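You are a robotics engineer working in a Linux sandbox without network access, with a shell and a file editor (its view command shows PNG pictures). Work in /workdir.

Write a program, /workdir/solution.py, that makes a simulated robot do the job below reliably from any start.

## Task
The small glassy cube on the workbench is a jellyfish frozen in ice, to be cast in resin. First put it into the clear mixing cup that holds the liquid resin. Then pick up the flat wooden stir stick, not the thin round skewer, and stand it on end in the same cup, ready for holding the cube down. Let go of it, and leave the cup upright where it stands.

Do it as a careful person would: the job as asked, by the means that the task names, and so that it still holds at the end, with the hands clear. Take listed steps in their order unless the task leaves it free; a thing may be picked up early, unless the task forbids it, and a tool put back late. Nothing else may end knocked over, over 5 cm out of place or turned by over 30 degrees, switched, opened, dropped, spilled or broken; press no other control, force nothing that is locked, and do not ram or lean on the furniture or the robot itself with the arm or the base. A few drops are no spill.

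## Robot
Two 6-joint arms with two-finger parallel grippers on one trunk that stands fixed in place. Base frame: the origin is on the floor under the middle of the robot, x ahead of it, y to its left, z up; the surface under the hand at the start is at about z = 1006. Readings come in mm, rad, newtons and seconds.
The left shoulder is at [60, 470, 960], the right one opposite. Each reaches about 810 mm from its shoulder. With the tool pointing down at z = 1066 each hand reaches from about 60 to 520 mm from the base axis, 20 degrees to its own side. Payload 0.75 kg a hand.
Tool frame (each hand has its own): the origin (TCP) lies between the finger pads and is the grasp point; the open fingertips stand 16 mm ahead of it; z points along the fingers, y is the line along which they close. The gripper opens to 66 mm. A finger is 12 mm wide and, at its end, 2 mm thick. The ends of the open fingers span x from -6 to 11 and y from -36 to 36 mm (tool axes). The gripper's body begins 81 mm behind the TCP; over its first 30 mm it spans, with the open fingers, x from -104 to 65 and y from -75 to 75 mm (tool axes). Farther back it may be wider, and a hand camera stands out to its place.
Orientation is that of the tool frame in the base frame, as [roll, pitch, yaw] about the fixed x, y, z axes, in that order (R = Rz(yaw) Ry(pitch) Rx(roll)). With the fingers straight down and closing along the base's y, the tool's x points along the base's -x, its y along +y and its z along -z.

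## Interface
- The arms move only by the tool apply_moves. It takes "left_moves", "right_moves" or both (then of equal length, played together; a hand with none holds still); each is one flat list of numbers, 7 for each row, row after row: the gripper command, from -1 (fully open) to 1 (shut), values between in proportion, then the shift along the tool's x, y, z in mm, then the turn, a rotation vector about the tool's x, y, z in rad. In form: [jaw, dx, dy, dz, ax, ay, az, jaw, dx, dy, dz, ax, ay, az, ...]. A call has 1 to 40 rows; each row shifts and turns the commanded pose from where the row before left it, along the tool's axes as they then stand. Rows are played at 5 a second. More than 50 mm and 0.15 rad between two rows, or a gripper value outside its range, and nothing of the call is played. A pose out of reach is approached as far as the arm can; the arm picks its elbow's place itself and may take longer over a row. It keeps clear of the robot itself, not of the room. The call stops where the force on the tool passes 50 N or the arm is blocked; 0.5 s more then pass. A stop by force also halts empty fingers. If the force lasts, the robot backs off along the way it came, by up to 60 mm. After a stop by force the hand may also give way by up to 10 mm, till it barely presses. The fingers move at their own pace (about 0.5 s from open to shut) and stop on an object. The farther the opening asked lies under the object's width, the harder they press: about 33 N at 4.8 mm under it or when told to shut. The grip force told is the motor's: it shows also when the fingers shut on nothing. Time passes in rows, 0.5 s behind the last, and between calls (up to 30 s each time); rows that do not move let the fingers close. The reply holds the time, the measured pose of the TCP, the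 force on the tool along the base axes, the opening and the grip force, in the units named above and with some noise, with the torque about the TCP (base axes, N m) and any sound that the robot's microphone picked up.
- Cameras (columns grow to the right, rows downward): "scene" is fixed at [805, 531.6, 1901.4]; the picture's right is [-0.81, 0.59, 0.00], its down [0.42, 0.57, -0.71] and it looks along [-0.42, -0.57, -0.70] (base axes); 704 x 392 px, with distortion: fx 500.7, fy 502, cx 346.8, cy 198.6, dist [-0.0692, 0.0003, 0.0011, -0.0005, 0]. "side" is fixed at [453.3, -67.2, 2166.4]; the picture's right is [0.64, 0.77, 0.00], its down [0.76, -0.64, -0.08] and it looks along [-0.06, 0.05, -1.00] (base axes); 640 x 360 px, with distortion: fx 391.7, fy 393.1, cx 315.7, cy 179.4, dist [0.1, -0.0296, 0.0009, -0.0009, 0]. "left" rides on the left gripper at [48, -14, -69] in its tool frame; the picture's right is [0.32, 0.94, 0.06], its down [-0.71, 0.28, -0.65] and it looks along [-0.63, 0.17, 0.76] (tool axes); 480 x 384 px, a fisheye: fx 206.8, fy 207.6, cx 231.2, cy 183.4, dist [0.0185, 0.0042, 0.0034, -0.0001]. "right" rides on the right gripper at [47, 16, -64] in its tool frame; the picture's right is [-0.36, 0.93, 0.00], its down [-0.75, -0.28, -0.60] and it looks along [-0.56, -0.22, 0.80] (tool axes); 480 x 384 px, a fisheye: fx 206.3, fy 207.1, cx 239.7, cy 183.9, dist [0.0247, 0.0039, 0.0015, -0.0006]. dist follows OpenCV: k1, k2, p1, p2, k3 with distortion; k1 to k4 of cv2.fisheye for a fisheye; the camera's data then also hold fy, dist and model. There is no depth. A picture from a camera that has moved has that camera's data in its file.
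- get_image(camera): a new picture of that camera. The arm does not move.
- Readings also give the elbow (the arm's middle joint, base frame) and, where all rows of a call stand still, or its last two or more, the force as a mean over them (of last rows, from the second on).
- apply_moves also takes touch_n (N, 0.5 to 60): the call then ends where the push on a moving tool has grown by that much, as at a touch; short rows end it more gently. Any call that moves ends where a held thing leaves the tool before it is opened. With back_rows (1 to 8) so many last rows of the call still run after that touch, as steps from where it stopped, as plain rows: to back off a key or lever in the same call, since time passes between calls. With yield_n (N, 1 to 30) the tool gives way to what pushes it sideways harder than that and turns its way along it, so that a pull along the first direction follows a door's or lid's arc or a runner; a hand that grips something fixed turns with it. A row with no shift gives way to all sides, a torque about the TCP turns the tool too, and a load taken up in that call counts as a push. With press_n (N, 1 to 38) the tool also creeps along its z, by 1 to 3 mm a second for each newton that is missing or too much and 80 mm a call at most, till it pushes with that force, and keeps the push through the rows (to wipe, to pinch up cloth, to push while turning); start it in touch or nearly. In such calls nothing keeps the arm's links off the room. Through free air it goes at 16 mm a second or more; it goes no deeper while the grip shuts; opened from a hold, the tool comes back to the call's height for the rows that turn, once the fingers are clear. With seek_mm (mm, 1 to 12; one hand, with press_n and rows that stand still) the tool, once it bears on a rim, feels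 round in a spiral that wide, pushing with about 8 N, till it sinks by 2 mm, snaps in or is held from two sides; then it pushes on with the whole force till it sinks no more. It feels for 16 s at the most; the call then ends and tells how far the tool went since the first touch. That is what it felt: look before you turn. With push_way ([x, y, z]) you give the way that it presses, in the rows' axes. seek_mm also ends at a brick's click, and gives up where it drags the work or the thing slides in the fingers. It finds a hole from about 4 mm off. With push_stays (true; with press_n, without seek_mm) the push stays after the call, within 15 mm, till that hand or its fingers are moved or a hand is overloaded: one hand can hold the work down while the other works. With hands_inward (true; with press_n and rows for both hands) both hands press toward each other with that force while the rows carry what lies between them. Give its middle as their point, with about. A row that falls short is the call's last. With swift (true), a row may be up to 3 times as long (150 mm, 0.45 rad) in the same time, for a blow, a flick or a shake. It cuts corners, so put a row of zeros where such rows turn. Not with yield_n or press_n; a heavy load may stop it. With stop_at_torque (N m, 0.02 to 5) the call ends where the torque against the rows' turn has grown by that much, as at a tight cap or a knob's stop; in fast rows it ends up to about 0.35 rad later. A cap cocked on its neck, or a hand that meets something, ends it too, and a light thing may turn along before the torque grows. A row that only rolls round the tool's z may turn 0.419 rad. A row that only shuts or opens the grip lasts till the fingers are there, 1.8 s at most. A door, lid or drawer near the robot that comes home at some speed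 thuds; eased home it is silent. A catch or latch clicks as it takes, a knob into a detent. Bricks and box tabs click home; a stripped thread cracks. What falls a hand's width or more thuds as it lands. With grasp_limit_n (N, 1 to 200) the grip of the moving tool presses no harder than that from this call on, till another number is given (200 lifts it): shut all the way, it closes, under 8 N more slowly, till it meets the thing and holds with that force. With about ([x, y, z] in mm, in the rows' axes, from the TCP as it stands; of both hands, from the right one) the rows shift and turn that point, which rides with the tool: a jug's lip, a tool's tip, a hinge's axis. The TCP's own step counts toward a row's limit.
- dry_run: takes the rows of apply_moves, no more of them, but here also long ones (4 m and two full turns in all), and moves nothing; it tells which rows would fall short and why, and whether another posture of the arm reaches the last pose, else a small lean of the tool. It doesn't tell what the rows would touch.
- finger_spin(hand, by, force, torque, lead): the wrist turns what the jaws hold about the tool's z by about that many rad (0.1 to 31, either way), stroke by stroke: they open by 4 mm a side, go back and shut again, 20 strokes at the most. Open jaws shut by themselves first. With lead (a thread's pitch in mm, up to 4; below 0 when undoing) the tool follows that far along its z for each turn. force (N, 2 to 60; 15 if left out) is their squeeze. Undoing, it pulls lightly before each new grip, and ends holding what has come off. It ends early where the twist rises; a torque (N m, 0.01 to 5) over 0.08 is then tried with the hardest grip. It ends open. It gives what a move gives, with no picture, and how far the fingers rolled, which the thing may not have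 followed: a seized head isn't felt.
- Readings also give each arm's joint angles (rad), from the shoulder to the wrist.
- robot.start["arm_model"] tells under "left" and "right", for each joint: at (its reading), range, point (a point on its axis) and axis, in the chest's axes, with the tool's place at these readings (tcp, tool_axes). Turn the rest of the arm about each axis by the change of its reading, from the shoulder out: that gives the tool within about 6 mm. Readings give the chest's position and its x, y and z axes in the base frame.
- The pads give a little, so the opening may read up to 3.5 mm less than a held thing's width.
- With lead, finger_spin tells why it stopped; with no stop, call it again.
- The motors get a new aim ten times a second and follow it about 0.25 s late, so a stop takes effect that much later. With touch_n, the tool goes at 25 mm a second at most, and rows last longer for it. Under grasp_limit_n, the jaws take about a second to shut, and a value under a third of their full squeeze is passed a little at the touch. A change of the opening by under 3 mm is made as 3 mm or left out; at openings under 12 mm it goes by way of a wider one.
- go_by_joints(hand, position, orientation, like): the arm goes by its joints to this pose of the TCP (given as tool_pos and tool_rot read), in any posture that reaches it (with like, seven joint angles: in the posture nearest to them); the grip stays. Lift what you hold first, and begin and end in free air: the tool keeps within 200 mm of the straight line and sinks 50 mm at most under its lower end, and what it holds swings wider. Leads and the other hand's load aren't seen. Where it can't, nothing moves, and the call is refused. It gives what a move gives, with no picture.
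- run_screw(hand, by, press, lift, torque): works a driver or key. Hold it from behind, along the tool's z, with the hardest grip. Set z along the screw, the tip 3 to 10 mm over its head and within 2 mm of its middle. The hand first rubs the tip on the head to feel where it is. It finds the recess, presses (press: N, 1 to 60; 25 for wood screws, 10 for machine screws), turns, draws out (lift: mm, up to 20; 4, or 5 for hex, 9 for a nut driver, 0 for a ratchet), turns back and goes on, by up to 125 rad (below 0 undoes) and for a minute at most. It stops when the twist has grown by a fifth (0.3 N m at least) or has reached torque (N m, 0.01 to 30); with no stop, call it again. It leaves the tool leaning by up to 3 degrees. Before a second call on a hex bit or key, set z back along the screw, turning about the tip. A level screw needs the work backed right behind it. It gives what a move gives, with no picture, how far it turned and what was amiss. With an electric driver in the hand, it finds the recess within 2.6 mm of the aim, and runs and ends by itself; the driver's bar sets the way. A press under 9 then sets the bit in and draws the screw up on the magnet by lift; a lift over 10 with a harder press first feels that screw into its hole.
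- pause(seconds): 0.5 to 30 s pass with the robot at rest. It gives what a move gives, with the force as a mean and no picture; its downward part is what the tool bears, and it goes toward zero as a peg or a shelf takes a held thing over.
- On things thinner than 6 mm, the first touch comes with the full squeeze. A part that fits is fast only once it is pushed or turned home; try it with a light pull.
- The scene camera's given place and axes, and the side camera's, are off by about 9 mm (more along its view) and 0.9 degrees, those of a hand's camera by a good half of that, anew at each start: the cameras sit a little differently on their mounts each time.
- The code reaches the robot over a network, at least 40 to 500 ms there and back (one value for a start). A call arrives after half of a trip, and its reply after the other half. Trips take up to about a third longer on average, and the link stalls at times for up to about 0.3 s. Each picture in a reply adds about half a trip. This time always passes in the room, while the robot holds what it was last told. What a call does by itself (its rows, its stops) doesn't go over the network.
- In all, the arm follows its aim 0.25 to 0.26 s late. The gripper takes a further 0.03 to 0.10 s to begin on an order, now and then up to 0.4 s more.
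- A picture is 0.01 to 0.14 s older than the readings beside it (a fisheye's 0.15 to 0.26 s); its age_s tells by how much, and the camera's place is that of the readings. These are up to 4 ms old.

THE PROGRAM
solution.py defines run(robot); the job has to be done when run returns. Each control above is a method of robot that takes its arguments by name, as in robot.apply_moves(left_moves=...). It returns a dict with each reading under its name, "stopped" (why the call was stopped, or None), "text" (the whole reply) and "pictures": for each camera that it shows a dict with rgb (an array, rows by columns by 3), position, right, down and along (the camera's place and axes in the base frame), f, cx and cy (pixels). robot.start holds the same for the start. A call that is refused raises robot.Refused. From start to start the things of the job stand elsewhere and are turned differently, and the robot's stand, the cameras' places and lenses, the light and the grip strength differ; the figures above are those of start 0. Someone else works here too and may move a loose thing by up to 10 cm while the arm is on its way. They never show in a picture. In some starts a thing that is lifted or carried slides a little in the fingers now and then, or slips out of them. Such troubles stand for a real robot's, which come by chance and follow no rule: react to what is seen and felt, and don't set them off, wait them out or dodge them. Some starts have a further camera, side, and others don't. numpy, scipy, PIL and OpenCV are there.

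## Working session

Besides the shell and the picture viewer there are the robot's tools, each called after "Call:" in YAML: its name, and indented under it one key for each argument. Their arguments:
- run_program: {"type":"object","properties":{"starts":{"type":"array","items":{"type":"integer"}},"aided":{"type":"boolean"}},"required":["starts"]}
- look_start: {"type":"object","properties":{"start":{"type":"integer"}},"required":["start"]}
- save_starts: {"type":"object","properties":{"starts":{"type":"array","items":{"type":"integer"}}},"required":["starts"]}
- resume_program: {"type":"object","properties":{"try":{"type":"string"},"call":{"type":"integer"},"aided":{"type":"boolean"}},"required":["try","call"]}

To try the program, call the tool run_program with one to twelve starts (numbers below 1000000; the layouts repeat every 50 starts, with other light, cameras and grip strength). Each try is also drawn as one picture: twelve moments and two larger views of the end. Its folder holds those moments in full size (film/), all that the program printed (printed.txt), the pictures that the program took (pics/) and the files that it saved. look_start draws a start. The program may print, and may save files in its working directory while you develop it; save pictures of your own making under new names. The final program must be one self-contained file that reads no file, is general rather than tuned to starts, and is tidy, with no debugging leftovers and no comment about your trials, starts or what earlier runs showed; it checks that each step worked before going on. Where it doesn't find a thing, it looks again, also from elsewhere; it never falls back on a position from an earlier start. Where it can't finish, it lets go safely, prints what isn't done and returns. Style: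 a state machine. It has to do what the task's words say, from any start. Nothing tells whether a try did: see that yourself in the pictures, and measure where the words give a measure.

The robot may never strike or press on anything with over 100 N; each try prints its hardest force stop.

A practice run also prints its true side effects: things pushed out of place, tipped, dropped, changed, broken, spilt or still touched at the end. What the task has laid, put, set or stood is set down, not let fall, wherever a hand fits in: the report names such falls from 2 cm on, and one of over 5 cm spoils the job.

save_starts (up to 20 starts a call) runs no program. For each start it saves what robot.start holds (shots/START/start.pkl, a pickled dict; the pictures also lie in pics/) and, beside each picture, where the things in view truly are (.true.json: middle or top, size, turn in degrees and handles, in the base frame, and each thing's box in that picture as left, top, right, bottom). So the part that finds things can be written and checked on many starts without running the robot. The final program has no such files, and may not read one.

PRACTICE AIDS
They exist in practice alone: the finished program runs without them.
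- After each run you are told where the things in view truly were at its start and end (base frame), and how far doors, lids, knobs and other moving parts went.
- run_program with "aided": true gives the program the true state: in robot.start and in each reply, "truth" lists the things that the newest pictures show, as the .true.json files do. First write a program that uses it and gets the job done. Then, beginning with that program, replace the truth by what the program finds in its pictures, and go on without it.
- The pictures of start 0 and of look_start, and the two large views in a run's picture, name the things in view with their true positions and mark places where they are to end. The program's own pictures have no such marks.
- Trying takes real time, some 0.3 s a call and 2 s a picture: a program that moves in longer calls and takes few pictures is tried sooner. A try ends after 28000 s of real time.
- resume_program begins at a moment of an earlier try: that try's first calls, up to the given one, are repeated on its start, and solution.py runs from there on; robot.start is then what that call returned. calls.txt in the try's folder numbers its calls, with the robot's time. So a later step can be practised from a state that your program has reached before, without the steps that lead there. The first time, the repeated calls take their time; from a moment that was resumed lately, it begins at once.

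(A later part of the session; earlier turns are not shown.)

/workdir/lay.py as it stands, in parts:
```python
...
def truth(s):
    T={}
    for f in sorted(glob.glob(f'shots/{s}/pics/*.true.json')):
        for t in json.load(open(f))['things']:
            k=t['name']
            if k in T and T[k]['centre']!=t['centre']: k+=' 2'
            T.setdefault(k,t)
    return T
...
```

```bash
cd /workdir
cat > src/a_base.py <<'E'
"""Put the ice cube into the cup of resin, then stand the stir stick in the same cup.

A small segmentation network outlines the things in each picture. A Kalman filter fits
their shapes, the bench's height and the errors of the cameras and hands to these
outlines. A state machine (class Job) plans, moves and checks each step with that estimate.
Lengths are in mm, angles in rad, and poses are 4 x 4 matrices in the base frame.
"""
import base64
import itertools
import zlib
from collections import namedtuple

import cv2
import numpy as np
from scipy import ndimage
from scipy.spatial.transform import Rotation

UP = np.array([0.0, 0.0, 1.0])
FULL_OPENING = 66.0
FINGERTIP = np.array([2.0, 0.0, 16.0])       # middle of the fingers' ends, tool frame
FINGERTIP_EDGE = np.array([7.0, 0.0, 16.0])  # their edge on the side of the hand camera


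class StepFailed(Exception):
    """A step did not work out; the state machine looks again and starts it anew."""


# ---------------------------------------------------------------- geometry

def unit(v):
    return v / np.maximum(np.linalg.norm(v, axis=-1, keepdims=True), 1e-9)


def heading_of(v):
    return np.arctan2(v[1], v[0])


def level(heading):
    """The horizontal unit vector with this heading."""
    return np.array([np.cos(heading), np.sin(heading), 0.0])


def turn(rotvec):
    return cv2.Rodrigues(np.array(rotvec, float))[0]


def turn_between(a, b):
    """The rotation vector that takes pose a to pose b, in a's axes."""
    return Rotation.from_matrix(a[:3, :3].T @ b[:3, :3]).as_rotvec()


def frame(position, axes=np.eye(3)):
    pose = np.eye(4)
    pose[:3, :3], pose[:3, 3] = axes, position
    return pose


def shifted(pose, shift):
    return frame(pose[:3, 3] + shift, pose[:3, :3])


def transform(pose, points):
    return points @ pose[:3, :3].T + pose[:3, 3]


def tool_axes(heading, tilt):
    """Fingers down, then swung out by tilt toward the heading; the camera is underneath."""
    return turn(heading * UP) @ turn([0, np.pi - tilt, 0])


def eased(count):
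    """Fractions of a move: about count even steps, with a gentle start and end."""
    steps = np.r_[0.3, 0.65, np.ones(max(count - 2, 0)), 0.7, 0.35] if count > 1 else np.ones(1)
    return np.cumsum(steps) / steps.sum()


def box_points(low, high, spacing):
    """Points on the surface of a box."""
    axes = [np.linspace(a, b, int(np.ceil((b - a) / spacing)) + 1) for a, b in zip(low, high)]
    grid = np.stack(np.meshgrid(*axes), -1).reshape(-1, 3)
    return grid[((grid == low) | (grid == high)).any(1)]


def distance_to_segment(points, a, b):
    along = np.clip((points - a) @ (b - a) / ((b - a) @ (b - a)), 0, 1)
    return np.linalg.norm(points - a - along[:, None] * (b - a), axis=1)


E
cat > src/b_arm.py <<'E'
# ---------------------------------------------------------------- arms

class Arm:
    """One arm: its kinematics, its shape and its moves.

    Poses given to it are true poses. `error` (a shift, then a rotation vector, in base
    axes) tells how the true hand lies against the pose that the motors read.
    """

    HOUSING = np.vstack([box_points((-27, -75, -103), (30, 75, -75), 20),
                         box_points((-104, -21, -140), (-55, 21, -97), 22),
                         box_points((-35, -35, -230), (35, 35, -125), 35)])

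    def __init__(self, robot, name):
        self.robot, self.name = robot, name
        start = robot.start
        model = start["arm_model"][name]
        shoulder, elbow, wrist = (np.array(model["point"][i]) for i in (1, 3, 5))
        upper = elbow - shoulder
        self.shoulder = shoulder + start["chest position"]
        self.side = np.sign(self.shoulder[1])
        self.links = np.linalg.norm([upper, wrist - elbow, model["tcp"] - wrist], axis=1)
        outward = np.cross(model["axis"][1], UP)
        self.crank = np.arctan2(upper @ outward, upper[2]) - model["at"][1]
        self.low, self.high = np.array(model["range"])[[0, 1, 3, 4, 5, 6]].T
        self.low[4] = 0.1   # the wrist stays bent one way, clear of its singularity
        self.error = np.zeros(6)
        self.jaw = -1.0
        self.take(start)
        self.aim = self.reading
        self.camera = transform(np.linalg.inv(self.reading), start["pictures"][name]["position"])

    def take(self, reply):
        axes = Rotation.from_euler("xyz", reply[self.name + "_tool_rot"]).as_matrix()
        self.reading = frame(reply[self.name + "_tool_pos"], axes)
        self.opening = reply[self.name + "_gripper_width"]

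    @property
    def pose(self):
        return frame(self.reading[:3, 3] + self.error[:3], turn(self.error[3:]) @ self.reading[:3, :3])

    def as_read(self, pose):
        return frame(pose[:3, 3] - self.error[:3], turn(-self.error[3:]) @ pose[:3, :3])

    def elbow(self, joints):
        pitch = joints[1] + self.crank
        return self.shoulder + self.links[0] * (np.sin(pitch) * level(joints[0]) + np.cos(pitch) * UP)

    def forward(self, joints):
        forearm = turn(joints[0] * UP) @ turn([0, joints[1] + joints[2], 0])
        axes = forearm @ turn(joints[3] * UP) @ turn([0, joints[4], 0]) @ turn(joints[5] * UP)
        return frame(self.elbow(joints) + self.links[1] * forearm[:, 2] + self.links[2] * axes[:, 2], axes)

    def inverse(self, reading):
        """The joints that give this reading, and how much reach is left there."""
        upper, fore, hand = self.links
        wrist = reading[:3, 3] - hand * reading[:3, 2] - self.shoulder
        spare = upper + fore - np.linalg.norm(wrist)
        span = upper + fore - np.clip(spare, 2.0, 500.0)
        pitch = np.arctan2(np.hypot(*wrist[:2]), wrist[2])
        first = pitch - np.arccos((upper ** 2 + span ** 2 - fore ** 2) / (2 * upper * span))
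        second = pitch + np.arccos((fore ** 2 + span ** 2 - upper ** 2) / (2 * fore * span))
        m = (turn(heading_of(wrist) * UP) @ turn([0, second, 0])).T @ reading[:3, :3]
        return np.array([heading_of(wrist), first - self.crank, second - first + self.crank,
                         np.arctan2(m[1, 2], m[0, 2]), np.arccos(np.clip(m[2, 2], -1, 1)),
                         np.arctan2(m[2, 1], -m[2, 0])]), spare

    def joints_for(self, pose, margin=1.0):
        """The joints for a true pose, or None if it is too near the end of the arm's range."""
        joints, spare = self.inverse(self.as_read(pose))
        room = min((joints - self.low).min(), (self.high - joints).min())
        return joints if spare > 3 + 9 * margin and room > 0.02 + 0.07 * margin else None

    def hand_points(self, opening):
        """Points on the hand's surface in the tool frame."""
        back = np.r_[0:64:8, 73, 91]
        edges = np.interp(back, [0, 68], [-3, -24]), np.interp(back, [0, 62], [7, 31])
        outside = opening / 2 + np.interp(back, [0, 62], [2, 25])
        fingers = [np.c_[x, sign * outside, FINGERTIP[2] - back]
                   for x in (*edges, np.mean(edges, 0)) for sign in (-1, 1)]
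        return np.vstack([*fingers, self.HOUSING, box_points(self.camera - 11, self.camera + 11, 22)])

    def play(self, aims):
        """Send the commanded pose through these poses, a row for each."""
        for first in range(0, len(aims), 40):
            rows = []
            for aim in aims[first:first + 40]:
                shift = self.aim[:3, :3].T @ (aim - self.aim)[:3, 3]
                rows += [self.jaw, *shift, *turn_between(self.aim, aim)]
                self.aim = aim
            reply = self.robot.apply_moves(**{self.name + "_moves": [float(v) for v in rows]})
            self.take(reply)
            if reply["stopped"] or np.linalg.norm((self.aim - self.reading)[:3, 3]) > 60:
                self.aim = self.reading
                raise StepFailed(f"the {self.name} arm stopped: {reply['stopped'] or 'it fell short'}")

    def straight(self, goal, step):
        """Move the commanded pose to goal along a line, as far as the joints allow."""
        shift, rotvec = (goal - self.aim)[:3, 3], turn_between(self.aim, goal)
        count = int(max(np.linalg.norm(shift) / step, np.linalg.norm(rotvec) / 0.08)) + 1
        aims = []
        for part in eased(count):
            joints, _ = self.inverse(frame(self.aim[:3, 3] + part * shift,
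                                           self.aim[:3, :3] @ turn(part * rotvec)))
            aims.append(self.forward(np.clip(joints, self.low + 0.01, self.high - 0.01)))
        self.play(aims)

    def line(self, pose, step=25.0):
        self.straight(self.as_read(pose), step)

    def nudge(self, shift, step=8.0):
        self.straight(shifted(self.aim, shift), step)

    def close_in(self, pose, step=10.0):
        """Move by what still separates the hand from pose, whatever the joints' lag."""
        goal = self.as_read(pose)
        lag = (self.aim - self.reading)[:3, 3]
        lag *= min(1.0, 35.0 / max(np.linalg.norm(lag), 1.0))
        twist = np.clip(turn_between(self.reading, self.aim), -0.05, 0.05)
        self.straight(frame(goal[:3, 3] + lag, goal[:3, :3] @ turn(twist)), step)

    def settle(self, pose, across=1.3, height=3.0):
        for _ in range(5):
            miss = (pose - self.pose)[:3, 3]
            if np.hypot(*miss[:2]) < across and abs(miss[2]) < height:
                break
            self.close_in(pose)

    def grip(self, opening):
        self.jaw = float(np.clip(1 - 2 * opening / FULL_OPENING, -1, 1))
        self.play([self.aim])


E
cat > src/d_plan.py <<'E'
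# ---------------------------------------------------------------- planning

Grasp = namedtuple("Grasp", "cost pose opening")
Delivery = namedtuple("Delivery", "cost poses")

FLOATING_HEIGHT = 0.63   # of the floating cube's middle, as a share of the cup's height
CUP_WALL = 2.0
CUP_FLOOR = 3.0
CUBE_RELEASE = 7.0       # how much the fingers open inside the cup


class Planner:
    """Chooses grasps, ways into the cup and ways between them for the estimated scene."""

    def __init__(self, scene, arms):
        self.scene, self.arms = scene, arms
        self.random = np.random.default_rng(0)

    def ceiling(self):
        """A height above the things that stand in the working area."""
        return self.scene.bench + 1.08 * self.scene.size("cup")[2]

    def thing_points(self, name, pose):
        half = self.scene.size(name) / 2 - (2.0 if name == "cube" else 0.0)   # its edges are round
        return transform(pose, box_points(-half, half, 22))

    def gap_to_vessel(self, name, points, hollow=False):
        width, _, height = self.scene.size(name)
        offset = points - self.scene.pose(name)[:3, 3]
        radius, z = np.hypot(offset[:, 0], offset[:, 1]), offset[:, 2] + height / 2
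        foot, rim = np.array([TAPER[name] * width / 2, 0]), np.array([width / 2, height])
        wall = distance_to_segment(np.c_[radius, z], foot, rim)
        inside = radius < np.interp(z, [0, height], [foot[0], rim[0]])
        return np.where(inside, wall - CUP_WALL if hollow else z - height, wall).min()

    def gap(self, points, target=None, into_cup=False):
        """The least distance from the points to anything on the bench but the target."""
        gaps = [self.gap_to_vessel("cup", points, into_cup), self.scene.clutter.distance(points).min()]
        if self.scene.found("tin"):
            gaps.append(self.gap_to_vessel("tin", points))
        for name in ("cube", "stick"):
            if name != target and self.scene.place[name] == "bench" and self.scene.found(name):
                local = np.abs(transform(np.linalg.inv(self.scene.pose(name)), points))
                beyond = np.maximum(local - self.scene.size(name) / 2, 0)
                gaps.append(np.linalg.norm(beyond, axis=1).min())
        return min(gaps)

    def within_reach(self, arm, pose, pivot=np.zeros(3), margin=0.7):
        """The pose, swung outward about a point of the tool until the arm reaches it."""
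        centre = transform(pose, pivot)
        axis = unit(np.cross(pose[:3, 2], (centre - arm.shoulder) * [1, 1, 0]))
        for angle in np.arange(0, 1.2, 0.05):
            axes = turn(angle * axis) @ pose[:3, :3]
            swung = frame(centre - axes @ pivot, axes)
            if arm.joints_for(swung, margin) is not None:
                return swung
        return None

    def raised(self, arm, pose, points, height):
        """A reachable pose over the given one, with all these points of the tool above height."""
        inward = unit((arm.shoulder - pose[:3, 3]) * [1, 1, 0])
        for back in (0, 40, 80, 130, 200):
            goal = shifted(pose, back * inward)
            for _ in range(4):
                missing = height - transform(goal, points)[:, 2].min()
                goal = self.within_reach(arm, shifted(goal, max(missing, 0) * UP))
                if goal is None or np.linalg.norm(turn_between(pose, goal)) > 0.5 + back / 300:
                    break
                if missing < 1:
                    return goal
        raise StepFailed(f"the {arm.name} hand cannot get above the things")

    def route(self, arm, goal, points):
        """Commanded poses that take the hand and its load to goal, above everything."""
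        first, last = arm.inverse(arm.aim)[0], arm.joints_for(goal, 0)
        if last is None:
            raise StepFailed(f"a pose is out of the {arm.name} arm's reach")
        others = [transform(a.pose, np.array([0, 0, -100.0])) for a in self.arms.values() if a is not arm]

        def room(joints):
            world = transform(arm.forward(joints), points)
            return np.array([world[:, 2].min() - self.ceiling(),
                             world[:, 0].min() - arm.shoulder[0],
                             distance_to_segment(world, arm.shoulder, arm.elbow(joints)).min() - 60,
                             *(np.linalg.norm(world - hand, axis=1).min() - 150 for hand in others)])

        ways = [np.array([first, last])]
        for spread in np.linspace(0.1, 1.0, 200):
            detour = spread * self.random.normal([0, -0.4, 0, 0, 0, 0], [0.2, 0.3, 0.4, 0.8, 0.6, 0.8])
            shares = (0.5,) if len(ways) % 2 else (0.15, 0.85)
            vias = [np.clip(first + share * (last - first) + detour,
                            arm.low + [0, 0, 0.5, 0.15, 0.25, 0.15], arm.high - 0.15) for share in shares]
            ways.append(np.array([first, *vias, last]))
        at_first, at_last = room(first), room(last)
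        for way in sorted(ways, key=lambda w: np.linalg.norm(np.diff(w, axis=0), axis=1).sum()):
            marks = np.r_[0, np.cumsum(np.linalg.norm(np.diff(way, axis=0), axis=1))]
            along = np.linspace(0, marks[-1], 41)
            path = np.transpose([np.interp(along, marks, column) for column in way.T])
            if all((room(joints) > np.minimum(np.minimum(at_first + 20 * gone, 40),
                                              at_last + 20 * (marks[-1] - gone)) - 4).all()
                   for joints, gone in zip(path, along)):
                return self.paced(arm, path)
        raise StepFailed(f"no free way for the {arm.name} arm")

    @staticmethod
    def paced(arm, path):
        """Poses along a path of joints, a row apart."""
        poses = [arm.forward(joints) for joints in path]
        effort = [max(np.linalg.norm((b - a)[:3, 3]) / 34, np.linalg.norm(turn_between(a, b)) / 0.12,
                      np.abs(change).max() / 0.15, 1e-6)
                  for a, b, change in zip(poses, poses[1:], np.diff(path, axis=0))]
        marks = np.r_[0, np.cumsum(effort)]
        along = marks[-1] * eased(int(marks[-1]) + 1)
        return [arm.forward(joints) for joints in np.transpose([np.interp(along, marks, c) for c in path.T])]

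    def lookout(self, arm, target, offset=np.zeros(3)):
        """A pose high on the arm's own side, clear of the work, from which its camera sees target."""
        for inward in (0, 40, 80):
            position = arm.shoulder + [220 - inward, -arm.side * (120 - inward), 0] + offset
            position[2] = np.clip(self.scene.bench + 330 - arm.shoulder[2], 180, 340) + arm.shoulder[2]
            sight = target - position
            tilt = np.clip(np.arctan2(np.hypot(*sight[:2]), -sight[2]) - 0.1, 0.3, 1.1)
            pose = self.within_reach(arm, frame(position, tool_axes(np.clip(heading_of(sight), -1.7, 1.7), tilt)))
            if pose is not None:
                return pose
        raise StepFailed(f"the {arm.name} hand has no place to look from")

    def view_of_cup(self, arm, entry, points):
        """A pose near the entry from which the camera sees the rim past the fingers and their load."""
        rim = self.scene.pose("cup")[:3, 3] + self.scene.size("cup")[2] / 2 * UP
        ahead = level(heading_of(np.cross(entry[:3, 1], UP) * np.sign(-entry[2, 0] + 1e-3)))
        options = []
        for back, dip, rise in itertools.product(range(0, 330, 15), np.arange(0, 0.75, 0.12), (25, 55)):
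            pose = frame(entry[:3, 3] - back * ahead, turn(dip * np.cross(UP, ahead)) @ entry[:3, :3])
            pose = shifted(pose, (self.ceiling() + rise - transform(pose, points)[:, 2].min()) * UP)
            sight = transform(np.linalg.inv(pose), rim) - arm.camera
            off_axis = abs(np.arctan2(-sight[0], sight[2]) - 0.22)
            if arm.joints_for(pose) is not None:
                options.append((1500 * max(off_axis - 0.15, 0) + back + 300 * dip + rise, pose))
        return min(options, key=lambda option: option[0])[1] if options else entry

    def cube_grasps(self, pose):
        """Across two faces, the fingertips a little above the middle."""
        size = self.scene.size("cube")
        for quarter, tilt in itertools.product(range(4), np.arange(-0.2, 1.0, 0.08)):
            axes = tool_axes(heading_of(pose[:, 0]) + quarter * np.pi / 2, tilt)
            yield Grasp(12 * abs(tilt - 0.3), frame(pose[:3, 3] + 0.05 * size[2] * UP - axes @ FINGERTIP, axes),
                        FULL_OPENING)

    def stick_grasps(self, pose):
        """Across the edges near an end, the fingertips on the bench, the hand leaning out over that end."""
        length, width, _ = self.scene.size("stick")
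        for end, inset, tilt in itertools.product((0, 1), (14, 19, 24, 29, 34), np.arange(0.2, 0.7, 0.08)):
            heading = heading_of(pose[:, 0]) + end * np.pi
            axes = tool_axes(heading, tilt)
            pinch = pose[:3, 3] - (length / 2 - inset) * level(heading)
            pinch[2] = self.scene.bench
            yield Grasp(25 * abs(tilt - 0.52) + 0.5 * abs(inset - 22), frame(pinch - axes @ FINGERTIP_EDGE, axes),
                        width + 16)

    def grasps(self, arm, name, pose, margin=1.0):
        """The grasps that this arm can make of a thing lying at pose, the best first."""
        options = []
        for grasp in self.cube_grasps(pose) if name == "cube" else self.stick_grasps(pose):
            joints = arm.joints_for(grasp.pose, margin)
            if joints is None or arm.joints_for(shifted(grasp.pose, 30 * UP), 0) is None:
                continue
            hand = arm.hand_points(grasp.opening)
            points = transform(grasp.pose, hand)
            gap = min(self.gap(np.vstack([points, points + 30 * UP]), name),
                      points[hand[:, 2] < -30, 2].min() - self.scene.bench - 8)
            if gap > -4:
                crowding = 2.0 * max(10 - gap, 0) + 6.0 * max(3 - gap, 0)
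                options.append(grasp._replace(cost=grasp.cost + crowding + 3 * abs(joints[5]) + abs(joints[3])))
        return sorted(options, key=lambda grasp: grasp.cost)

    def cube_delivery(self, arm, held, margin):
        """Entry and release poses that bring the cube as far down to the resin as the hand fits."""
        cup, height = self.scene.pose("cup")[:3, 3], self.scene.size("cup")[2]
        floating = cup + (FLOATING_HEIGHT - 0.5) * height * UP
        points = np.vstack([arm.hand_points(self.scene.size("cube")[0] + CUBE_RELEASE),
                            self.thing_points("cube", held)])
        upright = held[:3, np.argmax(np.abs(held[2, :3]))]
        level_tilt = np.arctan(upright[0] / upright[2])
        options = sorted((drop + 9 * abs(tilt - level_tilt) + 5 * abs(swing) + 0.2 * ahead, drop, tilt, swing, ahead)
                         for drop in range(10, 44, 3) for tilt in np.arange(0.05, 1.25, 0.07)
                         for swing in (0, -0.4, 0.4) for ahead in (0, 4, 8))
        for cost, drop, tilt, swing, ahead in options:
            heading = heading_of(cup - arm.shoulder) + swing
            axes = tool_axes(heading, tilt)
            release = frame(floating + drop * UP + ahead * level(heading) - axes @ held[:3, 3], axes)
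            if arm.joints_for(release, margin) is None:
                continue
            world = transform(release, points)
            if self.gap(world, "cube", into_cup=True) < 3 + margin:
                continue
            rise = self.scene.bench + height + 16 - world[:, 2].min()
            entry = self.within_reach(arm, shifted(release, rise * UP), held[:3, 3], margin)
            if entry is not None and np.linalg.norm(turn_between(entry, release)) < 0.45:
                return Delivery(cost, [entry, release])
        return None

    def stick_delivery(self, arm, held, margin):
        """Poses that take the stick's free end down the cup's near wall, as upright as the reach allows."""
        cup = self.scene.pose("cup")[:3, 3]
        width, _, height = self.scene.size("cup")
        down = held[:3, 0] * np.sign(held[:3, 0] @ (held[:3, 3] - FINGERTIP))
        foot = held[:3, 3] + self.scene.size("stick")[0] / 2 * down
        across = unit(np.cross(down, np.cross([0, 1, 0], down)))
        in_tool = np.transpose([np.cross(across, down), across, down])
        rim = width / 2 - CUP_WALL
        # The foot's depth under the rim, and how far inside the rim the stick passes.
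        stations = [(-22, 18), (10, 12), (30, 8), (55, 8), (85, 8), (height - CUP_FLOOR, 7)]
        options = []
        for swing in np.arange(-1.2, 1.21, 0.1):
            heading = heading_of(cup - arm.shoulder) + swing
            poses, leans, postures = [], [], []
            for depth, inset in stations:
                for lean in np.arange(0.1, 0.62, 0.03):
                    axes = tool_axes(heading, lean) @ turn(np.pi * UP) @ in_tool.T
                    ahead = inset - rim + max(depth, 0) * np.tan(lean)
                    pose = frame(cup + ahead * level(heading) + (height / 2 - depth) * UP - axes @ foot, axes)
                    joints = arm.joints_for(pose, margin)
                    if joints is not None and ahead < TAPER["cup"] * rim - 14:
                        poses.append(pose), leans.append(lean), postures.append(joints)
                        break
            if len(poses) < len(stations) or np.abs(np.diff(postures, axis=0)).max() > 0.6:
                continue
            gap = self.gap(transform(poses[-1], arm.hand_points(45)), "stick")
            bend = min(joints[4] for joints in postures)
            if gap > 4:
                options.append(Delivery(60 * np.mean(leans[1:]) + 3 * abs(swing) + 40 * max(0.5 - bend, 0)
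                                        + 1.5 * max(18 - gap, 0), poses))
        return min(options, key=lambda option: option.cost, default=None)

    def delivery(self, arm, name, held, margin=1.0):
        """How this arm gets a thing into the cup; held is the thing's pose in the tool frame."""
        return (self.cube_delivery if name == "cube" else self.stick_delivery)(arm, held, margin)

    def direct_grasp(self, arm, name, pose):
        """The arm's best grasp from which it also gets the thing into the cup, or None."""
        options = []
        for grasp in self.grasps(arm, name, pose)[:3]:
            delivery = self.delivery(arm, name, np.linalg.inv(grasp.pose) @ pose)
            if delivery is not None:
                options.append(grasp._replace(cost=grasp.cost + delivery.cost))
        return min(options, key=lambda grasp: grasp.cost, default=None)

    def choose_grasp(self, name):
        """The arm and the grasp for a thing; failing a direct one, any that lets it be passed on."""
        pose = self.scene.pose(name)
        options = [(arm, self.direct_grasp(arm, name, pose)) for arm in self.arms.values()]
        options = [option for option in options if option[1] is not None]
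        for margin in (1.0, 0.2):
            options = options or [(arm, grasp) for arm in self.arms.values()
                                  for grasp in self.grasps(arm, name, pose, margin)[:1]]
        if not options:
            raise StepFailed(f"no hand can grasp the {name}")
        return min(options, key=lambda option: option[1].cost)

    def relay_pose(self, arm, name, held):
        """A hand pose that lays the thing on a bare spot from which the other arm can deliver it."""
        other = next(a for a in self.arms.values() if a is not arm)
        middle = (arm.shoulder + other.shoulder) / 2
        facing = heading_of(np.cross(np.linalg.inv(held)[:3, 1], UP))   # of the hand, in the thing's frame
        options = []
        for x, y, swing in itertools.product(range(200, 560, 25), range(-250, 251, 25), (0, 0.35, 0.7)):
            spot = np.array([middle[0] + x, middle[1] + y, self.scene.bench + self.scene.size(name)[2] / 2])
            pose = frame(spot, turn((heading_of(spot - arm.shoulder) - arm.side * swing - facing) * UP))
            hand = pose @ np.linalg.inv(held)
            half = self.scene.size(name) * [0.5, 0.5, 0] + [25, 25, 0]
            if arm.joints_for(hand) is None or not self.scene.clutter.bare(transform(pose, box_points(-half, half, 15))):
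                continue
            gap = self.gap(np.vstack([transform(hand, arm.hand_points(FULL_OPENING)),
                                      self.thing_points(name, pose)]), name)
            if gap > 15:
                farthest = max(np.linalg.norm(spot - a.shoulder) for a in self.arms.values())
                options.append((farthest + 3 * max(50 - gap, 0), pose, hand))
        for _, pose, hand in sorted(options, key=lambda option: option[0])[:25]:
            if self.direct_grasp(other, name, pose) is not None:
                return hand
        return None


E
cat > src/t_truth.py <<'E'
TAPER={'cup':.8,'tin':1.}
NAMES={'cube':'jellyfish ice cube','cup':'mixing cup','stick':'stir stick','tin':'stick tin'}
class TruthClutter:
    def __init__(s,sc): s.sc=sc
    def distance(s,P):
        d=np.full(len(P),200.)
        for t in s.sc.others.values():
            l=np.abs((P-t['centre'])@t['R'])-t['half']
            if t['name']=='tongs': l[:,1]+=14
            d=np.minimum(d,np.linalg.norm(np.maximum(l,0),axis=1))
        return d
    def bare(s,P): return P[:,0].min()>s.sc.xmin
class TruthScene:
    def __init__(s,things):
        s.T={};s.others={};s.clutter=TruthClutter(s);s.place={'cube':'bench','stick':'bench'};s.take(things)
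        s.bench=s.T['mixing cup']['foot_top_z'][0];s.xmin=min(s.pose(n)[0,3] for n in NAMES if s.found(n))-50
    def take(s,things):
        for t in things or []:
            if t['name'] in NAMES.values(): s.T[t['name']]=t
            elif 'size' in t: s.others[t['name'],round(t['centre'][0]/30),round(t['centre'][1]/30)]=dict(t,R=turn(np.radians(t['yaw'])*UP),half=np.array(t['size'])/2)
    def found(s,n): return NAMES[n] in s.T
    def size(s,n):
        z=np.array(s.T[NAMES[n]]['size'])
        if n=='cup': z[:2]=z[:2].mean()
        return z
    def pose(s,n):
        t=s.T[NAMES[n]];return frame(t['centre'],turn(np.radians(t['yaw'])*UP))
E
cat > plantest.py <<'E'
import pickle,time,sys
exec(''.join(open(f'src/{n}.py').read() for n in ['a_base','b_arm','d_plan','t_truth']))
from lay import truth
class R: pass
np.set_printoptions(precision=2,suppress=True,linewidth=200)
for s in range(40):
    r=R();r.start=pickle.load(open(f'shots/{s}/start.pkl','rb'))
    arms={n:Arm(r,n) for n in('left','right')};sc=TruthScene(truth(s).values());P=Planner(sc,arms);o=f'{s:2d} ';t0=time.time()
    for n in('cube','stick'):
        try: a,g=P.choose_grasp(n)
        except StepFailed as e: o+=str(e);continue
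        held=np.linalg.inv(g.pose)@sc.pose(n);d=P.delivery(a,n,held)
        o+=f'| {n} {a.name[0]} cost {g.cost:3.0f} tilt {np.degrees(np.arccos(-g.pose[2,2])):3.0f} q6 {a.joints_for(g.pose,0)[5]:5.2f} '
        if d is None:
            h=P.relay_pose(a,n,held);o+=f'RELAY {None if h is None else h[:2,3].round()}'
        elif n=='cube': o+=f'drop {(d.poses[1]@held)[2,3]-sc.bench-.63*sc.size("cup")[2]:3.0f} tilts {[round(np.degrees(np.arccos(-p[2,2]))) for p in d.poses]}'
        else: o+=f'leans {[round(np.degrees(np.arccos(abs((p@held)[2,0])))) for p in d.poses]} {a.joints_for(d.poses[-1],0)[3:]}'
        sc.place[n]='cup'
    print(o,'%.1fs'%(time.time()-t0))
E
python3 plantest.py
```

```text
 0 | cube l cost  52 tilt  21 q6 -0.72 drop  43 tilts [53, 47]| stick r cost  27 tilt  16 q6 -1.17 leans [21, 16, 14, 13, 9, 6] [0.65 0.5  2.5 ] 1.7s
 1 | cube l cost  49 tilt  21 q6 -0.21 drop  43 tilts [57, 51]| stick r cost  22 tilt  11 q6 -1.03 leans [6, 6, 6, 6, 6, 6] [-1.85  0.63 -1.16] 1.5s
 2 | cube l cost  38 tilt  16 q6 -0.96 drop  31 tilts [30, 27]| stick r cost  14 tilt  30 q6 -1.57 leans [6, 6, 6, 6, 6, 6] [-1.23  0.56 -1.71] 1.0s
 3 | cube r cost  46 tilt  48 q6  0.20 drop  27 tilts [30, 19]| stick r cost  26 tilt  11 q6 -1.33 leans [6, 6, 6, 6, 6, 6] [-1.85  0.58 -1.18] 1.0s
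 4 | cube l cost  22 tilt  16 q6  0.07 drop  18 tilts [11, 11]| stick r cost  12 tilt  30 q6 -1.13 leans [6, 6, 6, 6, 6, 6] [-1.12  0.61 -1.83] 1.1s
 5 | cube l cost  31 tilt  21 q6  0.12 drop  28 tilts [29, 23]| stick r cost  13 tilt  30 q6  1.13 leans [13, 9, 7, 6, 6, 6] [-0.57  0.51 -2.51] 1.1s
 6 | cube r cost  49 tilt  21 q6  0.19 drop  43 tilts [52, 43]| stick r cost  14 tilt  30 q6 -1.84 leans [9, 6, 6, 6, 6, 6] [-0.53  0.62 -2.56] 1.8s
 7 | cube l cost  43 tilt  21 q6  0.36 drop  37 tilts [44, 35]| stick r cost  13 tilt  30 q6 -1.57 leans [6, 6, 6, 6, 6, 6] [-0.67  0.5  -2.39] 1.4s
 8 | cube l cost  47 tilt  16 q6  0.47 drop  39 tilts [45, 39]| stick r cost  14 tilt  30 q6 -1.64 leans [6, 6, 6, 6, 6, 6] [-1.1   0.61 -1.86] 1.4s
 9 | cube r cost  47 tilt  21 q6  0.39 drop  40 tilts [45, 39]| stick r cost  15 tilt  30 q6  2.03 leans [6, 6, 6, 6, 6, 6] [-1.02  0.5  -1.98] 1.2s
10 | cube l cost  34 tilt  21 q6 -0.19 drop  31 tilts [29, 23]| stick r cost  13 tilt  30 q6 -1.44 leans [6, 6, 6, 6, 6, 6] [-1.14  0.5  -1.84] 0.9s
11 | cube r cost  24 tilt  21 q6  0.36 drop  19 tilts [7, 7]| stick r cost  16 tilt  25 q6 -1.68 leans [6, 6, 6, 6, 6, 6] [-1.9   0.57 -0.98] 1.2s
12 | cube l cost  48 tilt  21 q6  0.05 drop  43 tilts [50, 47]| stick r cost  14 tilt  30 q6 -1.64 leans [6, 6, 6, 6, 6, 6] [-1.6   0.55 -1.26] 0.9s
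13 | cube l cost  49 tilt  16 q6  0.53 drop  43 tilts [45, 39]| stick r cost  16 tilt  30 q6 -1.46 leans [14, 11, 9, 7, 6, 6] [0.3  0.47 2.82] 1.5s
14 | cube l cost   3 tilt  16 q6 -0.71 RELAY None| stick r cost  28 tilt  11 q6 -0.91 leans [18, 13, 11, 9, 6, 6] [-1.43  0.58 -1.67] 10.2s
15 | cube l cost  28 tilt  16 q6 -0.14 drop  25 tilts [25, 19]| stick r cost  15 tilt  30 q6 -1.90 leans [6, 6, 6, 6, 6, 6] [-1.94  0.54 -0.9 ] 1.0s
16 | cube l cost  49 tilt  21 q6  0.01 drop  43 tilts [56, 47]| stick r cost  15 tilt  30 q6 -1.33 leans [16, 13, 11, 9, 6, 6] [-0.25  0.58 -2.87] 1.8s
17 | cube r cost  71 tilt  53 q6  1.31 drop  43 tilts [50, 47]| stick r cost  16 tilt  30 q6  2.35 leans [6, 6, 6, 6, 6, 6] [-1.22  0.56 -1.72] 1.4s
18 | cube l cost  32 tilt  16 q6 -0.28 drop  28 tilts [26, 23]| stick r cost  14 tilt  30 q6 -1.51 leans [11, 7, 6, 6, 6, 6] [-1.04  0.6  -1.93] 1.1s
19 | cube l cost  45 tilt  21 q6 -0.09 drop  40 tilts [46, 43]| stick r cost  28 tilt  16 q6 -1.10 leans [6, 6, 6, 6, 6, 6] [-1.59  0.58 -1.42] 2.0s
20 | cube r cost  27 tilt  16 q6  0.99 drop  23 tilts [21, 15]| stick r cost  15 tilt  25 q6 -1.57 leans [6, 6, 6, 6, 6, 6] [-1.61  0.62 -1.27] 1.2s
21 | cube l cost   1 tilt  16 q6 -0.23 RELAY None| stick r cost  13 tilt  30 q6 -1.34 leans [13, 7, 6, 6, 6, 6] [-0.8   0.58 -2.24] 2.9s
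22 | cube l cost  51 tilt  16 q6  0.55 drop  43 tilts [53, 47]| stick l cost  12 tilt  30 q6 -1.16 leans [6, 6, 6, 6, 6, 6] [-0.95  0.52 -2.07] 1.6s
23 | cube l cost   3 tilt  16 q6 -0.76 RELAY [409.   2.]| stick r cost  13 tilt  30 q6 -1.54 leans [6, 6, 6, 6, 6, 6] [-0.97  0.52 -2.04] 1.7s
24 | cube r cost  34 tilt  48 q6 -0.15 drop  19 tilts [9, 3]| stick r cost  30 tilt  16 q6 -1.44 leans [6, 6, 6, 6, 6, 6] [-1.94  0.63 -1.  ] 1.2s
25 | cube r cost  34 tilt  16 q6  0.86 drop  29 tilts [30, 27]| stick r cost  14 tilt  30 q6 -1.79 leans [6, 6, 6, 6, 6, 6] [-1.61  0.55 -1.25] 1.5s
26 | cube l cost   2 tilt  16 q6 -0.68 RELAY [408.   2.]| stick r cost  16 tilt  30 q6  2.44 leans [6, 6, 6, 6, 6, 6] [-1.12  0.62 -1.83] 2.0s
27 | cube l cost  26 tilt  11 q6  0.75 drop  23 tilts [14, 11]| stick r cost  13 tilt  30 q6 -1.54 leans [6, 6, 6, 6, 6, 6] [-1.41  0.55 -1.49] 0.6s
28 | cube l cost   2 tilt  16 q6  0.57 RELAY None| stick r cost  37 tilt  25 q6 -1.20 leans [25, 21, 19, 19, 19, 21] [1.41 0.3  1.72] 1.5s
29 | cube r cost  50 tilt  39 q6  0.08 drop  44 tilts [50, 47]| stick r cost  13 tilt  30 q6  1.49 leans [6, 6, 6, 6, 6, 6] [-1.06  0.62 -1.9 ] 1.6s
30 | cube r cost  51 tilt  21 q6  0.32 drop  43 tilts [56, 47]no hand can grasp the stick 1.0s
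31 | cube l cost  49 tilt  16 q6 -0.78 drop  43 tilts [45, 39]| stick r cost  22 tilt  25 q6 -1.24 leans [19, 16, 14, 13, 11, 9] [0.66 0.47 2.46] 1.3s
32 | cube l cost  51 tilt  21 q6  0.38 drop  43 tilts [53, 47]no hand can grasp the stick 0.7s
33 | cube l cost  27 tilt  11 q6  0.56 drop  22 tilts [19, 11]| stick r cost  13 tilt  30 q6 -1.34 leans [6, 6, 6, 6, 6, 6] [-1.44  0.5  -1.48] 0.6s
34 | cube r cost  50 tilt  21 q6  0.03 drop  43 tilts [56, 47]no hand can grasp the stick 1.2s
35 | cube l cost  50 tilt  16 q6 -0.42 drop  43 tilts [51, 51]| stick r cost  14 tilt  30 q6 -1.72 leans [6, 6, 6, 6, 6, 6] [-1.65  0.57 -1.2 ] 1.0s
36 | cube l cost   3 tilt  16 q6 -0.71 RELAY None| stick r cost  15 tilt  30 q6 -1.43 leans [14, 11, 9, 7, 6, 6] [-0.56  0.52 -2.52] 10.9s
37 | cube r cost  46 tilt  21 q6  0.17 drop  40 tilts [49, 43]| stick r cost  15 tilt  25 q6 -1.58 leans [6, 6, 6, 6, 6, 6] [-1.28  0.6  -1.69] 1.9s
38 | cube r cost  60 tilt  53 q6  0.81 drop  37 tilts [41, 35]| stick r cost  13 tilt  30 q6 -1.53 leans [6, 6, 6, 6, 6, 6] [-1.21  0.59 -1.72] 1.1s
39 | cube l cost  37 tilt  21 q6 -0.53 drop  35 tilts [30, 27]| stick r cost  13 tilt  30 q6 -1.54 leans [6, 6, 6, 6, 6, 6] [-1.45  0.53 -1.45] 1.5s
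```

```bash
cd /workdir; python3 - <<'E'
import re
s=open('src/b_arm.py').read()
s=s.replace("return np.vstack([*fingers, self.HOUSING, box_points(self.camera - 11, self.camera + 11, 22)])",
"camera = self.camera + 12 * unit(box_points(-np.ones(3), np.ones(3), 1))\n        return np.vstack([*fingers, self.HOUSING, camera])")
open('src/b_arm.py','w').write(s)
s=open('src/d_plan.py').read()
s=s.replace('''            axes = tool_axes(heading_of(pose[:, 0]) + quarter * np.pi / 2, tilt)
            yield Grasp(12 * abs(tilt - 0.3), frame(pose[:3, 3] + 0.05 * size[2] * UP - axes @ FINGERTIP, axes),
                        FULL_OPENING)''','''            heading = heading_of(pose[:, 0]) + quarter * np.pi / 2
            axes = tool_axes(heading, tilt)
            pinch = pose[:3, 3] + 0.1 * size[2] * UP + 4 * level(heading)
            yield Grasp(12 * abs(tilt - 0.4), frame(pinch - axes @ FINGERTIP, axes), FULL_OPENING)''')
s=s.replace("for drop in range(10, 44, 3)","for drop in range(12, 49, 3)").replace("for ahead in (0, 4, 8))","for ahead in (-4, 0, 4, 8, 12))").replace("0.2 * ahead,","0.2 * abs(ahead),")
s=s.replace('''        for end, inset, tilt in itertools.product((0, 1), (14, 19, 24, 29, 34), np.arange(0.2, 0.7, 0.08)):
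            heading = heading_of(pose[:, 0]) + end * np.pi
            axes = tool_axes(heading, tilt)''','''        for end, inset, tilt, cant in itertools.product((0, 1), (14, 19, 24, 29, 34),
                                                        np.arange(0.2, 0.7, 0.08), (0, -0.03, 0.03)):
            heading = heading_of(pose[:, 0]) + end * np.pi
            axes = turn(cant * level(heading)) @ tool_axes(heading, tilt)''')
s=s.replace('''            yield Grasp(25 * abs(tilt - 0.52) + 0.5 * abs(inset - 22), frame(pinch - axes @ FINGERTIP_EDGE, axes),
                        width + 16)''','''            yield Grasp(25 * abs(tilt - 0.52) + 0.5 * abs(inset - 22) + 800 * abs(cant),
                        frame(pinch - axes @ FINGERTIP_EDGE, axes), width + 16)''')
open('src/d_plan.py','w').write(s)
E
python3 plantest.py | cut -c1-135 | awk '{$1=$1};1' | sed 's/cost //g;s/q6 [-0-9.]* //g;s/tilt //g' | paste - - | cut -c1-220
cat > src/t_collect.py <<'E'
import pickle,os,time
LOG=[]
class Rec:
    def __init__(s,robot): s.r=robot;s.start=robot.start;s.Refused=robot.Refused;s.last=robot.start;s.truth=robot.start.get('truth')
    def __getattr__(s,n):
        def f(**k):
            r=getattr(s.r,n)(**k);s.truth=r.get('truth')
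            if 't' in r: s.last=r
            if n=='get_image':
                c=k['camera'];p=dict(r['pictures'][c]);p['jpg']=cv2.imencode('.jpg',p.pop('rgb'),[cv2.IMWRITE_JPEG_QUALITY,98,cv2.IMWRITE_JPEG_SAMPLING_FACTOR,cv2.IMWRITE_JPEG_SAMPLING_FACTOR_444])[1]
                LOG.append(dict(cam=c,tag=s.tag,pic=p,truth=s.truth,read={k:v for k,v in s.last.items() if k not in('pictures','truth','text','arm_model')}))
            extra=[l for l in r['text'].split('\n') if not l.startswith(('left_','right_','t:','chest','taken')) and 'joints allow' not in l]
            if extra: print('  >',extra)
            return r
        return f
class Collect:
    def __init__(s,robot):
        s.robot=Rec(robot);s.arms={n:Arm(s.robot,n) for n in('left','right')};s.scene=TruthScene(robot.start['truth']);s.P=Planner(s.scene,s.arms)
        s.rng=np.random.default_rng()
    def look(s,tag,*cams):
        s.robot.tag=tag;r=s.robot.pause(seconds=.5)
        for a in s.arms.values(): a.take(r)
        for c in cams:
            if c=='fixed': c=s.rng.choice(['scene','side'])
            if c in s.robot.start['pictures']: s.scene.take(s.robot.get_image(camera=str(c))['truth'])
    def pts(s,arm,name=None):
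        p=arm.hand_points(66)
        return p if name is None else np.vstack([p,s.P.thing_points(name,s.held)])
    def go(s,arm,pose,name=None): arm.play(s.P.route(arm,pose,s.pts(arm,name)))
    def park(s,arm):
        t=s.scene.pose('cup')[:3,3]+s.rng.normal(0,40,3)+[-40,arm.side*60,0];s.go(arm,s.P.lookout(arm,t))
    def views(s,arm,name,n):
        t=s.scene.pose(name)[:3,3]
        for i in range(200):
            if n==0: break
            ax=tool_axes(heading_of(t-arm.shoulder)+s.rng.normal(0,.5),s.rng.uniform(0,1))@turn(s.rng.normal(0,.5)*UP)
            pose=frame(t+s.rng.normal(0,25,3)-ax@(arm.camera+s.rng.uniform(220,420)*unit(np.array([-.2,0,1]))),ax)
            if arm.joints_for(pose) is None or transform(pose,s.pts(arm))[:,2].min()<s.P.ceiling()+(90 if s.scene.place['stick']=='cup' else 25): continue
            try: s.go(arm,pose)
            except StepFailed: continue
            s.look('view',arm.name);n-=1
    def measure(s,arm,name):
        c=transform(np.linalg.inv(arm.pose),s.scene.pose(name)[:3,3])
        if name=='stick':
            d=unit(c-[5,0,15]);y=unit(np.cross(d,np.cross([0,1,0],d)));s.held=frame(c,np.array([d,y,np.cross(d,y)]).T);print('   stick pitch',np.degrees(np.arcsin(d[2])).round(1),'yaw',np.degrees(d[1]).round(1),'len',np.linalg.norm(c-[5,0,15]).round(),arm.opening)
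        else: s.held[:3,3]=c;print('   cube',c.round(1),arm.opening)
        if arm.opening<10: raise StepFailed('lost')
    def do(s,name):
        sc,P=s.scene,s.P
        arm,g=P.choose_grasp(name);s.arm=arm;s.views(arm,name,2)
        for i in range(3):
            arm.jaw=1-2*g.opening/66;s.go(arm,P.raised(arm,g.pose,s.pts(arm),P.ceiling()+15));s.look('high',arm.name,'fixed')
            g0=g;a,g=P.choose_grasp(name)
            if a is not arm: raise StepFailed('other arm')
            if np.abs(g.pose-g0.pose).max()>20: print('moved');continue
            up=np.array([0,0,42 if name=='cube' else 30])
            arm.line(P.within_reach(arm,shifted(g.pose,up+[0,0,45]+s.rng.normal(0,4,3)),margin=0));s.look('mid',arm.name)
            arm.line(shifted(g.pose,up));arm.settle(shifted(g.pose,up),1.5,8);s.look('low',arm.name)
            g0=g;a,g=P.choose_grasp(name)
            if np.abs(g.pose-g0.pose).max()<5: break
            print('moved');arm.line(P.raised(arm,arm.pose,s.pts(arm),P.ceiling()+15))
        print(name,arm.name,'tilt',np.degrees(np.arccos(-g.pose[2,2])).round())
        if name=='cube': arm.close_in(g.pose)
        else: arm.close_in(shifted(g.pose,-12*UP),7)
        s.look('at',arm.name);print('  at',(arm.pose-g.pose)[:3,3].round(1),s.robot.last[arm.name+'_wrist_force'])
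        arm.grip(0);s.held=np.linalg.inv(g.pose)@sc.pose(name)
        if arm.opening<10: raise StepFailed('missed')
        sc.place[name]=arm.name
        arm.line(shifted(g.pose,50*UP),12);s.look('held',arm.name);s.measure(arm,name)
        arm.line(P.raised(arm,arm.pose,s.pts(arm,name),P.ceiling()+25));s.look('held',arm.name,'fixed');s.measure(arm,name)
        d=P.delivery(arm,name,s.held) or P.delivery(arm,name,s.held,0.1)
        if d is None:
            h=P.relay_pose(arm,name,s.held);print('relay')
            if h is None: raise StepFailed('no relay')
            s.go(arm,P.raised(arm,h,s.pts(arm,name),P.ceiling()+20),name);arm.line(shifted(h,20*UP));arm.close_in(shifted(h,-3*UP),5);arm.grip(66);raise StepFailed('relayed')
        s.go(arm,P.view_of_cup(arm,d.poses[0],s.pts(arm,name)),name);s.look('cupview',arm.name,'fixed');s.measure(arm,name)
        for i in range(2):
            d=P.delivery(arm,name,s.held,.6) or P.delivery(arm,name,s.held,0) or d
            s.go(arm,d.poses[0],name);arm.settle(d.poses[0],2,8);s.look('entry',arm.name,*['fixed'][:i]);s.measure(arm,name)
        for i,p in enumerate(d.poses[1:]):
            arm.close_in(p,8)
            if i in(0,2,4):
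                s.look('in',arm.name,*['fixed'][:i==2]);T=sc.T;print('   in',T[NAMES[name]]['tilt'],T[NAMES[name]]['foot_top_z'][0]-sc.bench,(sc.pose('cube')-sc.pose('cup'))[:3,3],T[NAMES['cube']]['tilt'])
        arm.grip(arm.opening+8 if name=='cube' else 45);sc.place[name]='cup'
        if name=='cube': arm.line(d.poses[0],10)
        else:
            s.look('open',arm.name);arm.nudge(-45*arm.pose[:3,2]+30*UP,10)
        s.look('out',arm.name)
        arm.line(P.raised(arm,arm.pose,s.pts(arm),P.ceiling()+25));arm.jaw=-1
        if name=='stick': arm.nudge(-80*unit(arm.pose[:3,2]*[1,1,0])+20*UP,25);s.look('out',arm.name);s.park(arm)
        s.views(arm,'cup',2);s.park(arm);s.look('survey','left','right','scene','side')
    def run(s):
        for a in s.arms.values(): s.park(a)
        s.look('survey','left','right','scene','side')
        cup0=s.scene.pose('cup')
        s.views(s.arms['left'],'cup',1);s.park(s.arms['left'])
        for name in('cube','stick'):
            for i in range(3):
                try: s.arm=None;s.do(name);break
                except StepFailed as e:
                    print('FAILED',name,e);s.scene.place[name]='bench';a=s.arm
                    if a is None: s.views(s.arms['right'],name,3);break
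                    a.grip(66);a.line(s.P.raised(a,a.pose,s.pts(a),s.P.ceiling()+25));s.look('fail',a.name);s.park(a);s.look('survey',a.name,'scene','side');print(s.scene.T[NAMES[name]])
                    if np.linalg.norm((s.scene.pose(name)-s.scene.pose('cup'))[:2,3])<40: s.scene.place[name]='cup';break
        T=s.scene.T;st=T['stir stick']
        print('END stick lean',np.degrees(np.arccos(min(1,(np.diff(st['foot_top_z'])[0]-2)/st['size'][0]))).round(),'foot',st['foot_top_z'][0]-s.scene.bench,'cube',(s.scene.pose('cube')-s.scene.pose('cup'))[:3,3],'cup moved',(s.scene.pose('cup')-cup0)[:2,3])
def run(robot):
    import sys,traceback
    out=sys.stdout;sys.stdout=open('out.txt','w')
    try: Collect(robot).run()
    except Exception: print(traceback.format_exc())
    finally: pickle.dump(LOG,open('log.pkl','wb'));sys.stdout.close();sys.stdout=out
E
cat src/{a_base,b_arm,d_plan,t_truth,t_collect}.py > solution.py
```

```text
0 | cube l 46 25 drop 39 tilts [53, 47]| stick r 27 16 leans [21, 16, 14, 13, 9, 6] [0.65 0	1 | cube l 48 25 drop 42 tilts [57, 51]| stick r 22 11 leans [6, 6, 6, 6, 6, 6] [-1.85 0.6
2 | cube l 33 25 drop 27 tilts [33, 27]| stick r 14 30 leans [6, 6, 6, 6, 6, 6] [-1.23 0.5	3 | cube r 44 53 drop 26 tilts [30, 19]| stick r 26 11 leans [6, 6, 6, 6, 6, 6] [-1.85 0.5
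4 | cube l 21 21 drop 17 tilts [11, 11]| stick r 12 30 leans [6, 6, 6, 6, 6, 6] [-1.12 0.6	5 | cube l 27 21 drop 24 tilts [32, 23]| stick r 13 30 leans [13, 9, 7, 6, 6, 6] [-0.57 0.
6 | cube r 43 16 drop 36 tilts [52, 43]| stick r 14 30 leans [9, 6, 6, 6, 6, 6] [-0.53 0.6	7 | cube l 39 25 drop 36 tilts [44, 35]| stick r 13 30 leans [6, 6, 6, 6, 6, 6] [-0.67 0.5
8 | cube l 42 25 drop 35 tilts [45, 39]| stick r 14 30 leans [6, 6, 6, 6, 6, 6] [-1.1 0.6	9 | cube r 41 21 drop 36 tilts [45, 39]| stick r 15 30 leans [6, 6, 6, 6, 6, 6] [-1.02 0.5
10 | cube l 29 21 drop 27 tilts [32, 23]| stick r 13 30 leans [6, 6, 6, 6, 6, 6] [-1.14 0.5	11 | cube r 22 21 drop 18 tilts [7, 7]| stick r 16 25 leans [6, 6, 6, 6, 6, 6] [-1.9 0.57
12 | cube l 44 25 drop 39 tilts [50, 47]| stick r 14 30 leans [6, 6, 6, 6, 6, 6] [-1.6 0.5	13 | cube l 42 21 drop 36 tilts [45, 39]| stick r 16 30 leans [14, 11, 9, 7, 6, 6] [0.3 0.4
14 | cube l 50 25 drop 42 tilts [57, 51]| stick r 28 11 leans [18, 13, 11, 9, 6, 6] [-1.43	15 | cube l 26 21 drop 24 tilts [25, 19]| stick r 15 30 leans [6, 6, 6, 6, 6, 6] [-1.94 0.5
16 | cube l 44 25 drop 39 tilts [56, 47]| stick r 15 30 leans [16, 13, 11, 9, 6, 6] [-0.25	17 | cube r 64 53 drop 39 tilts [50, 47]| stick r 16 30 leans [6, 6, 6, 6, 6, 6] [-1.22 0.5
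18 | cube l 28 25 drop 24 tilts [26, 23]| stick r 14 30 leans [11, 7, 6, 6, 6, 6] [-1.04 0.	19 | cube l 40 25 drop 36 tilts [46, 43]| stick r 28 16 leans [6, 6, 6, 6, 6, 6] [-1.59 0.5
20 | cube r 27 16 drop 22 tilts [21, 15]| stick r 15 25 leans [6, 6, 6, 6, 6, 6] [-1.61 0.6	21 | cube l 48 25 drop 42 tilts [57, 51]| stick r 13 30 leans [13, 7, 6, 6, 6, 6] [-0.8 0.
22 | cube l 48 25 drop 42 tilts [53, 47]| stick l 12 30 leans [6, 6, 6, 6, 6, 6] [-0.95 0.5	23 | cube l 3 21 RELAY [410. -0.]| stick r 13 30 leans [6, 6, 6, 6, 6, 6] [-0.97 0.52 -2.0
24 | cube r 34 48 drop 21 tilts [9, 3]| stick r 30 16 leans [6, 6, 6, 6, 6, 6] [-1.94 0.63	25 | cube r 32 25 drop 28 tilts [30, 27]| stick r 14 30 leans [6, 6, 6, 6, 6, 6] [-1.61 0.5
26 | cube l 54 25 drop 45 tilts [62, 59]| stick r 16 30 leans [6, 6, 6, 6, 6, 6] [-1.12 0.6	27 | cube l 25 21 drop 22 tilts [15, 15]| stick r 13 30 leans [6, 6, 6, 6, 6, 6] [-1.41 0.5
28 | cube l 50 25 drop 43 tilts [57, 51]| stick r 37 25 leans [25, 21, 19, 19, 19, 21] [1.41	29 | cube r 46 44 drop 40 tilts [54, 51]| stick r 13 30 leans [6, 6, 6, 6, 6, 6] [-1.06 0.6
30 | cube r 45 25 drop 39 tilts [56, 47]no hand can grasp the stick 1.3s	31 | cube l 45 16 drop 36 tilts [49, 43]| stick r 22 25 leans [19, 16, 14, 13, 11, 9] [0.66
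32 | cube l 45 25 drop 39 tilts [53, 47]no hand can grasp the stick 1.0s	33 | cube l 23 21 drop 18 tilts [19, 11]| stick r 13 30 leans [6, 6, 6, 6, 6, 6] [-1.44 0.5
34 | cube r 44 25 drop 39 tilts [56, 47]no hand can grasp the stick 1.8s	35 | cube l 49 25 drop 42 tilts [54, 51]| stick r 14 30 leans [6, 6, 6, 6, 6, 6] [-1.65 0.5
36 | cube l 50 25 drop 42 tilts [57, 51]| stick r 15 30 leans [14, 11, 9, 7, 6, 6] [-0.56 0	37 | cube r 44 25 drop 39 tilts [49, 43]| stick r 14 30 leans [6, 6, 6, 6, 6, 6] [1.01 0.5
38 | cube l 52 25 drop 45 tilts [65, 59]| stick r 13 30 leans [6, 6, 6, 6, 6, 6] [-1.21 0.5	39 | cube l 33 25 drop 31 tilts [33, 27]| stick r 13 30 leans [6, 6, 6, 6, 6, 6] [-1.45 0.5
```

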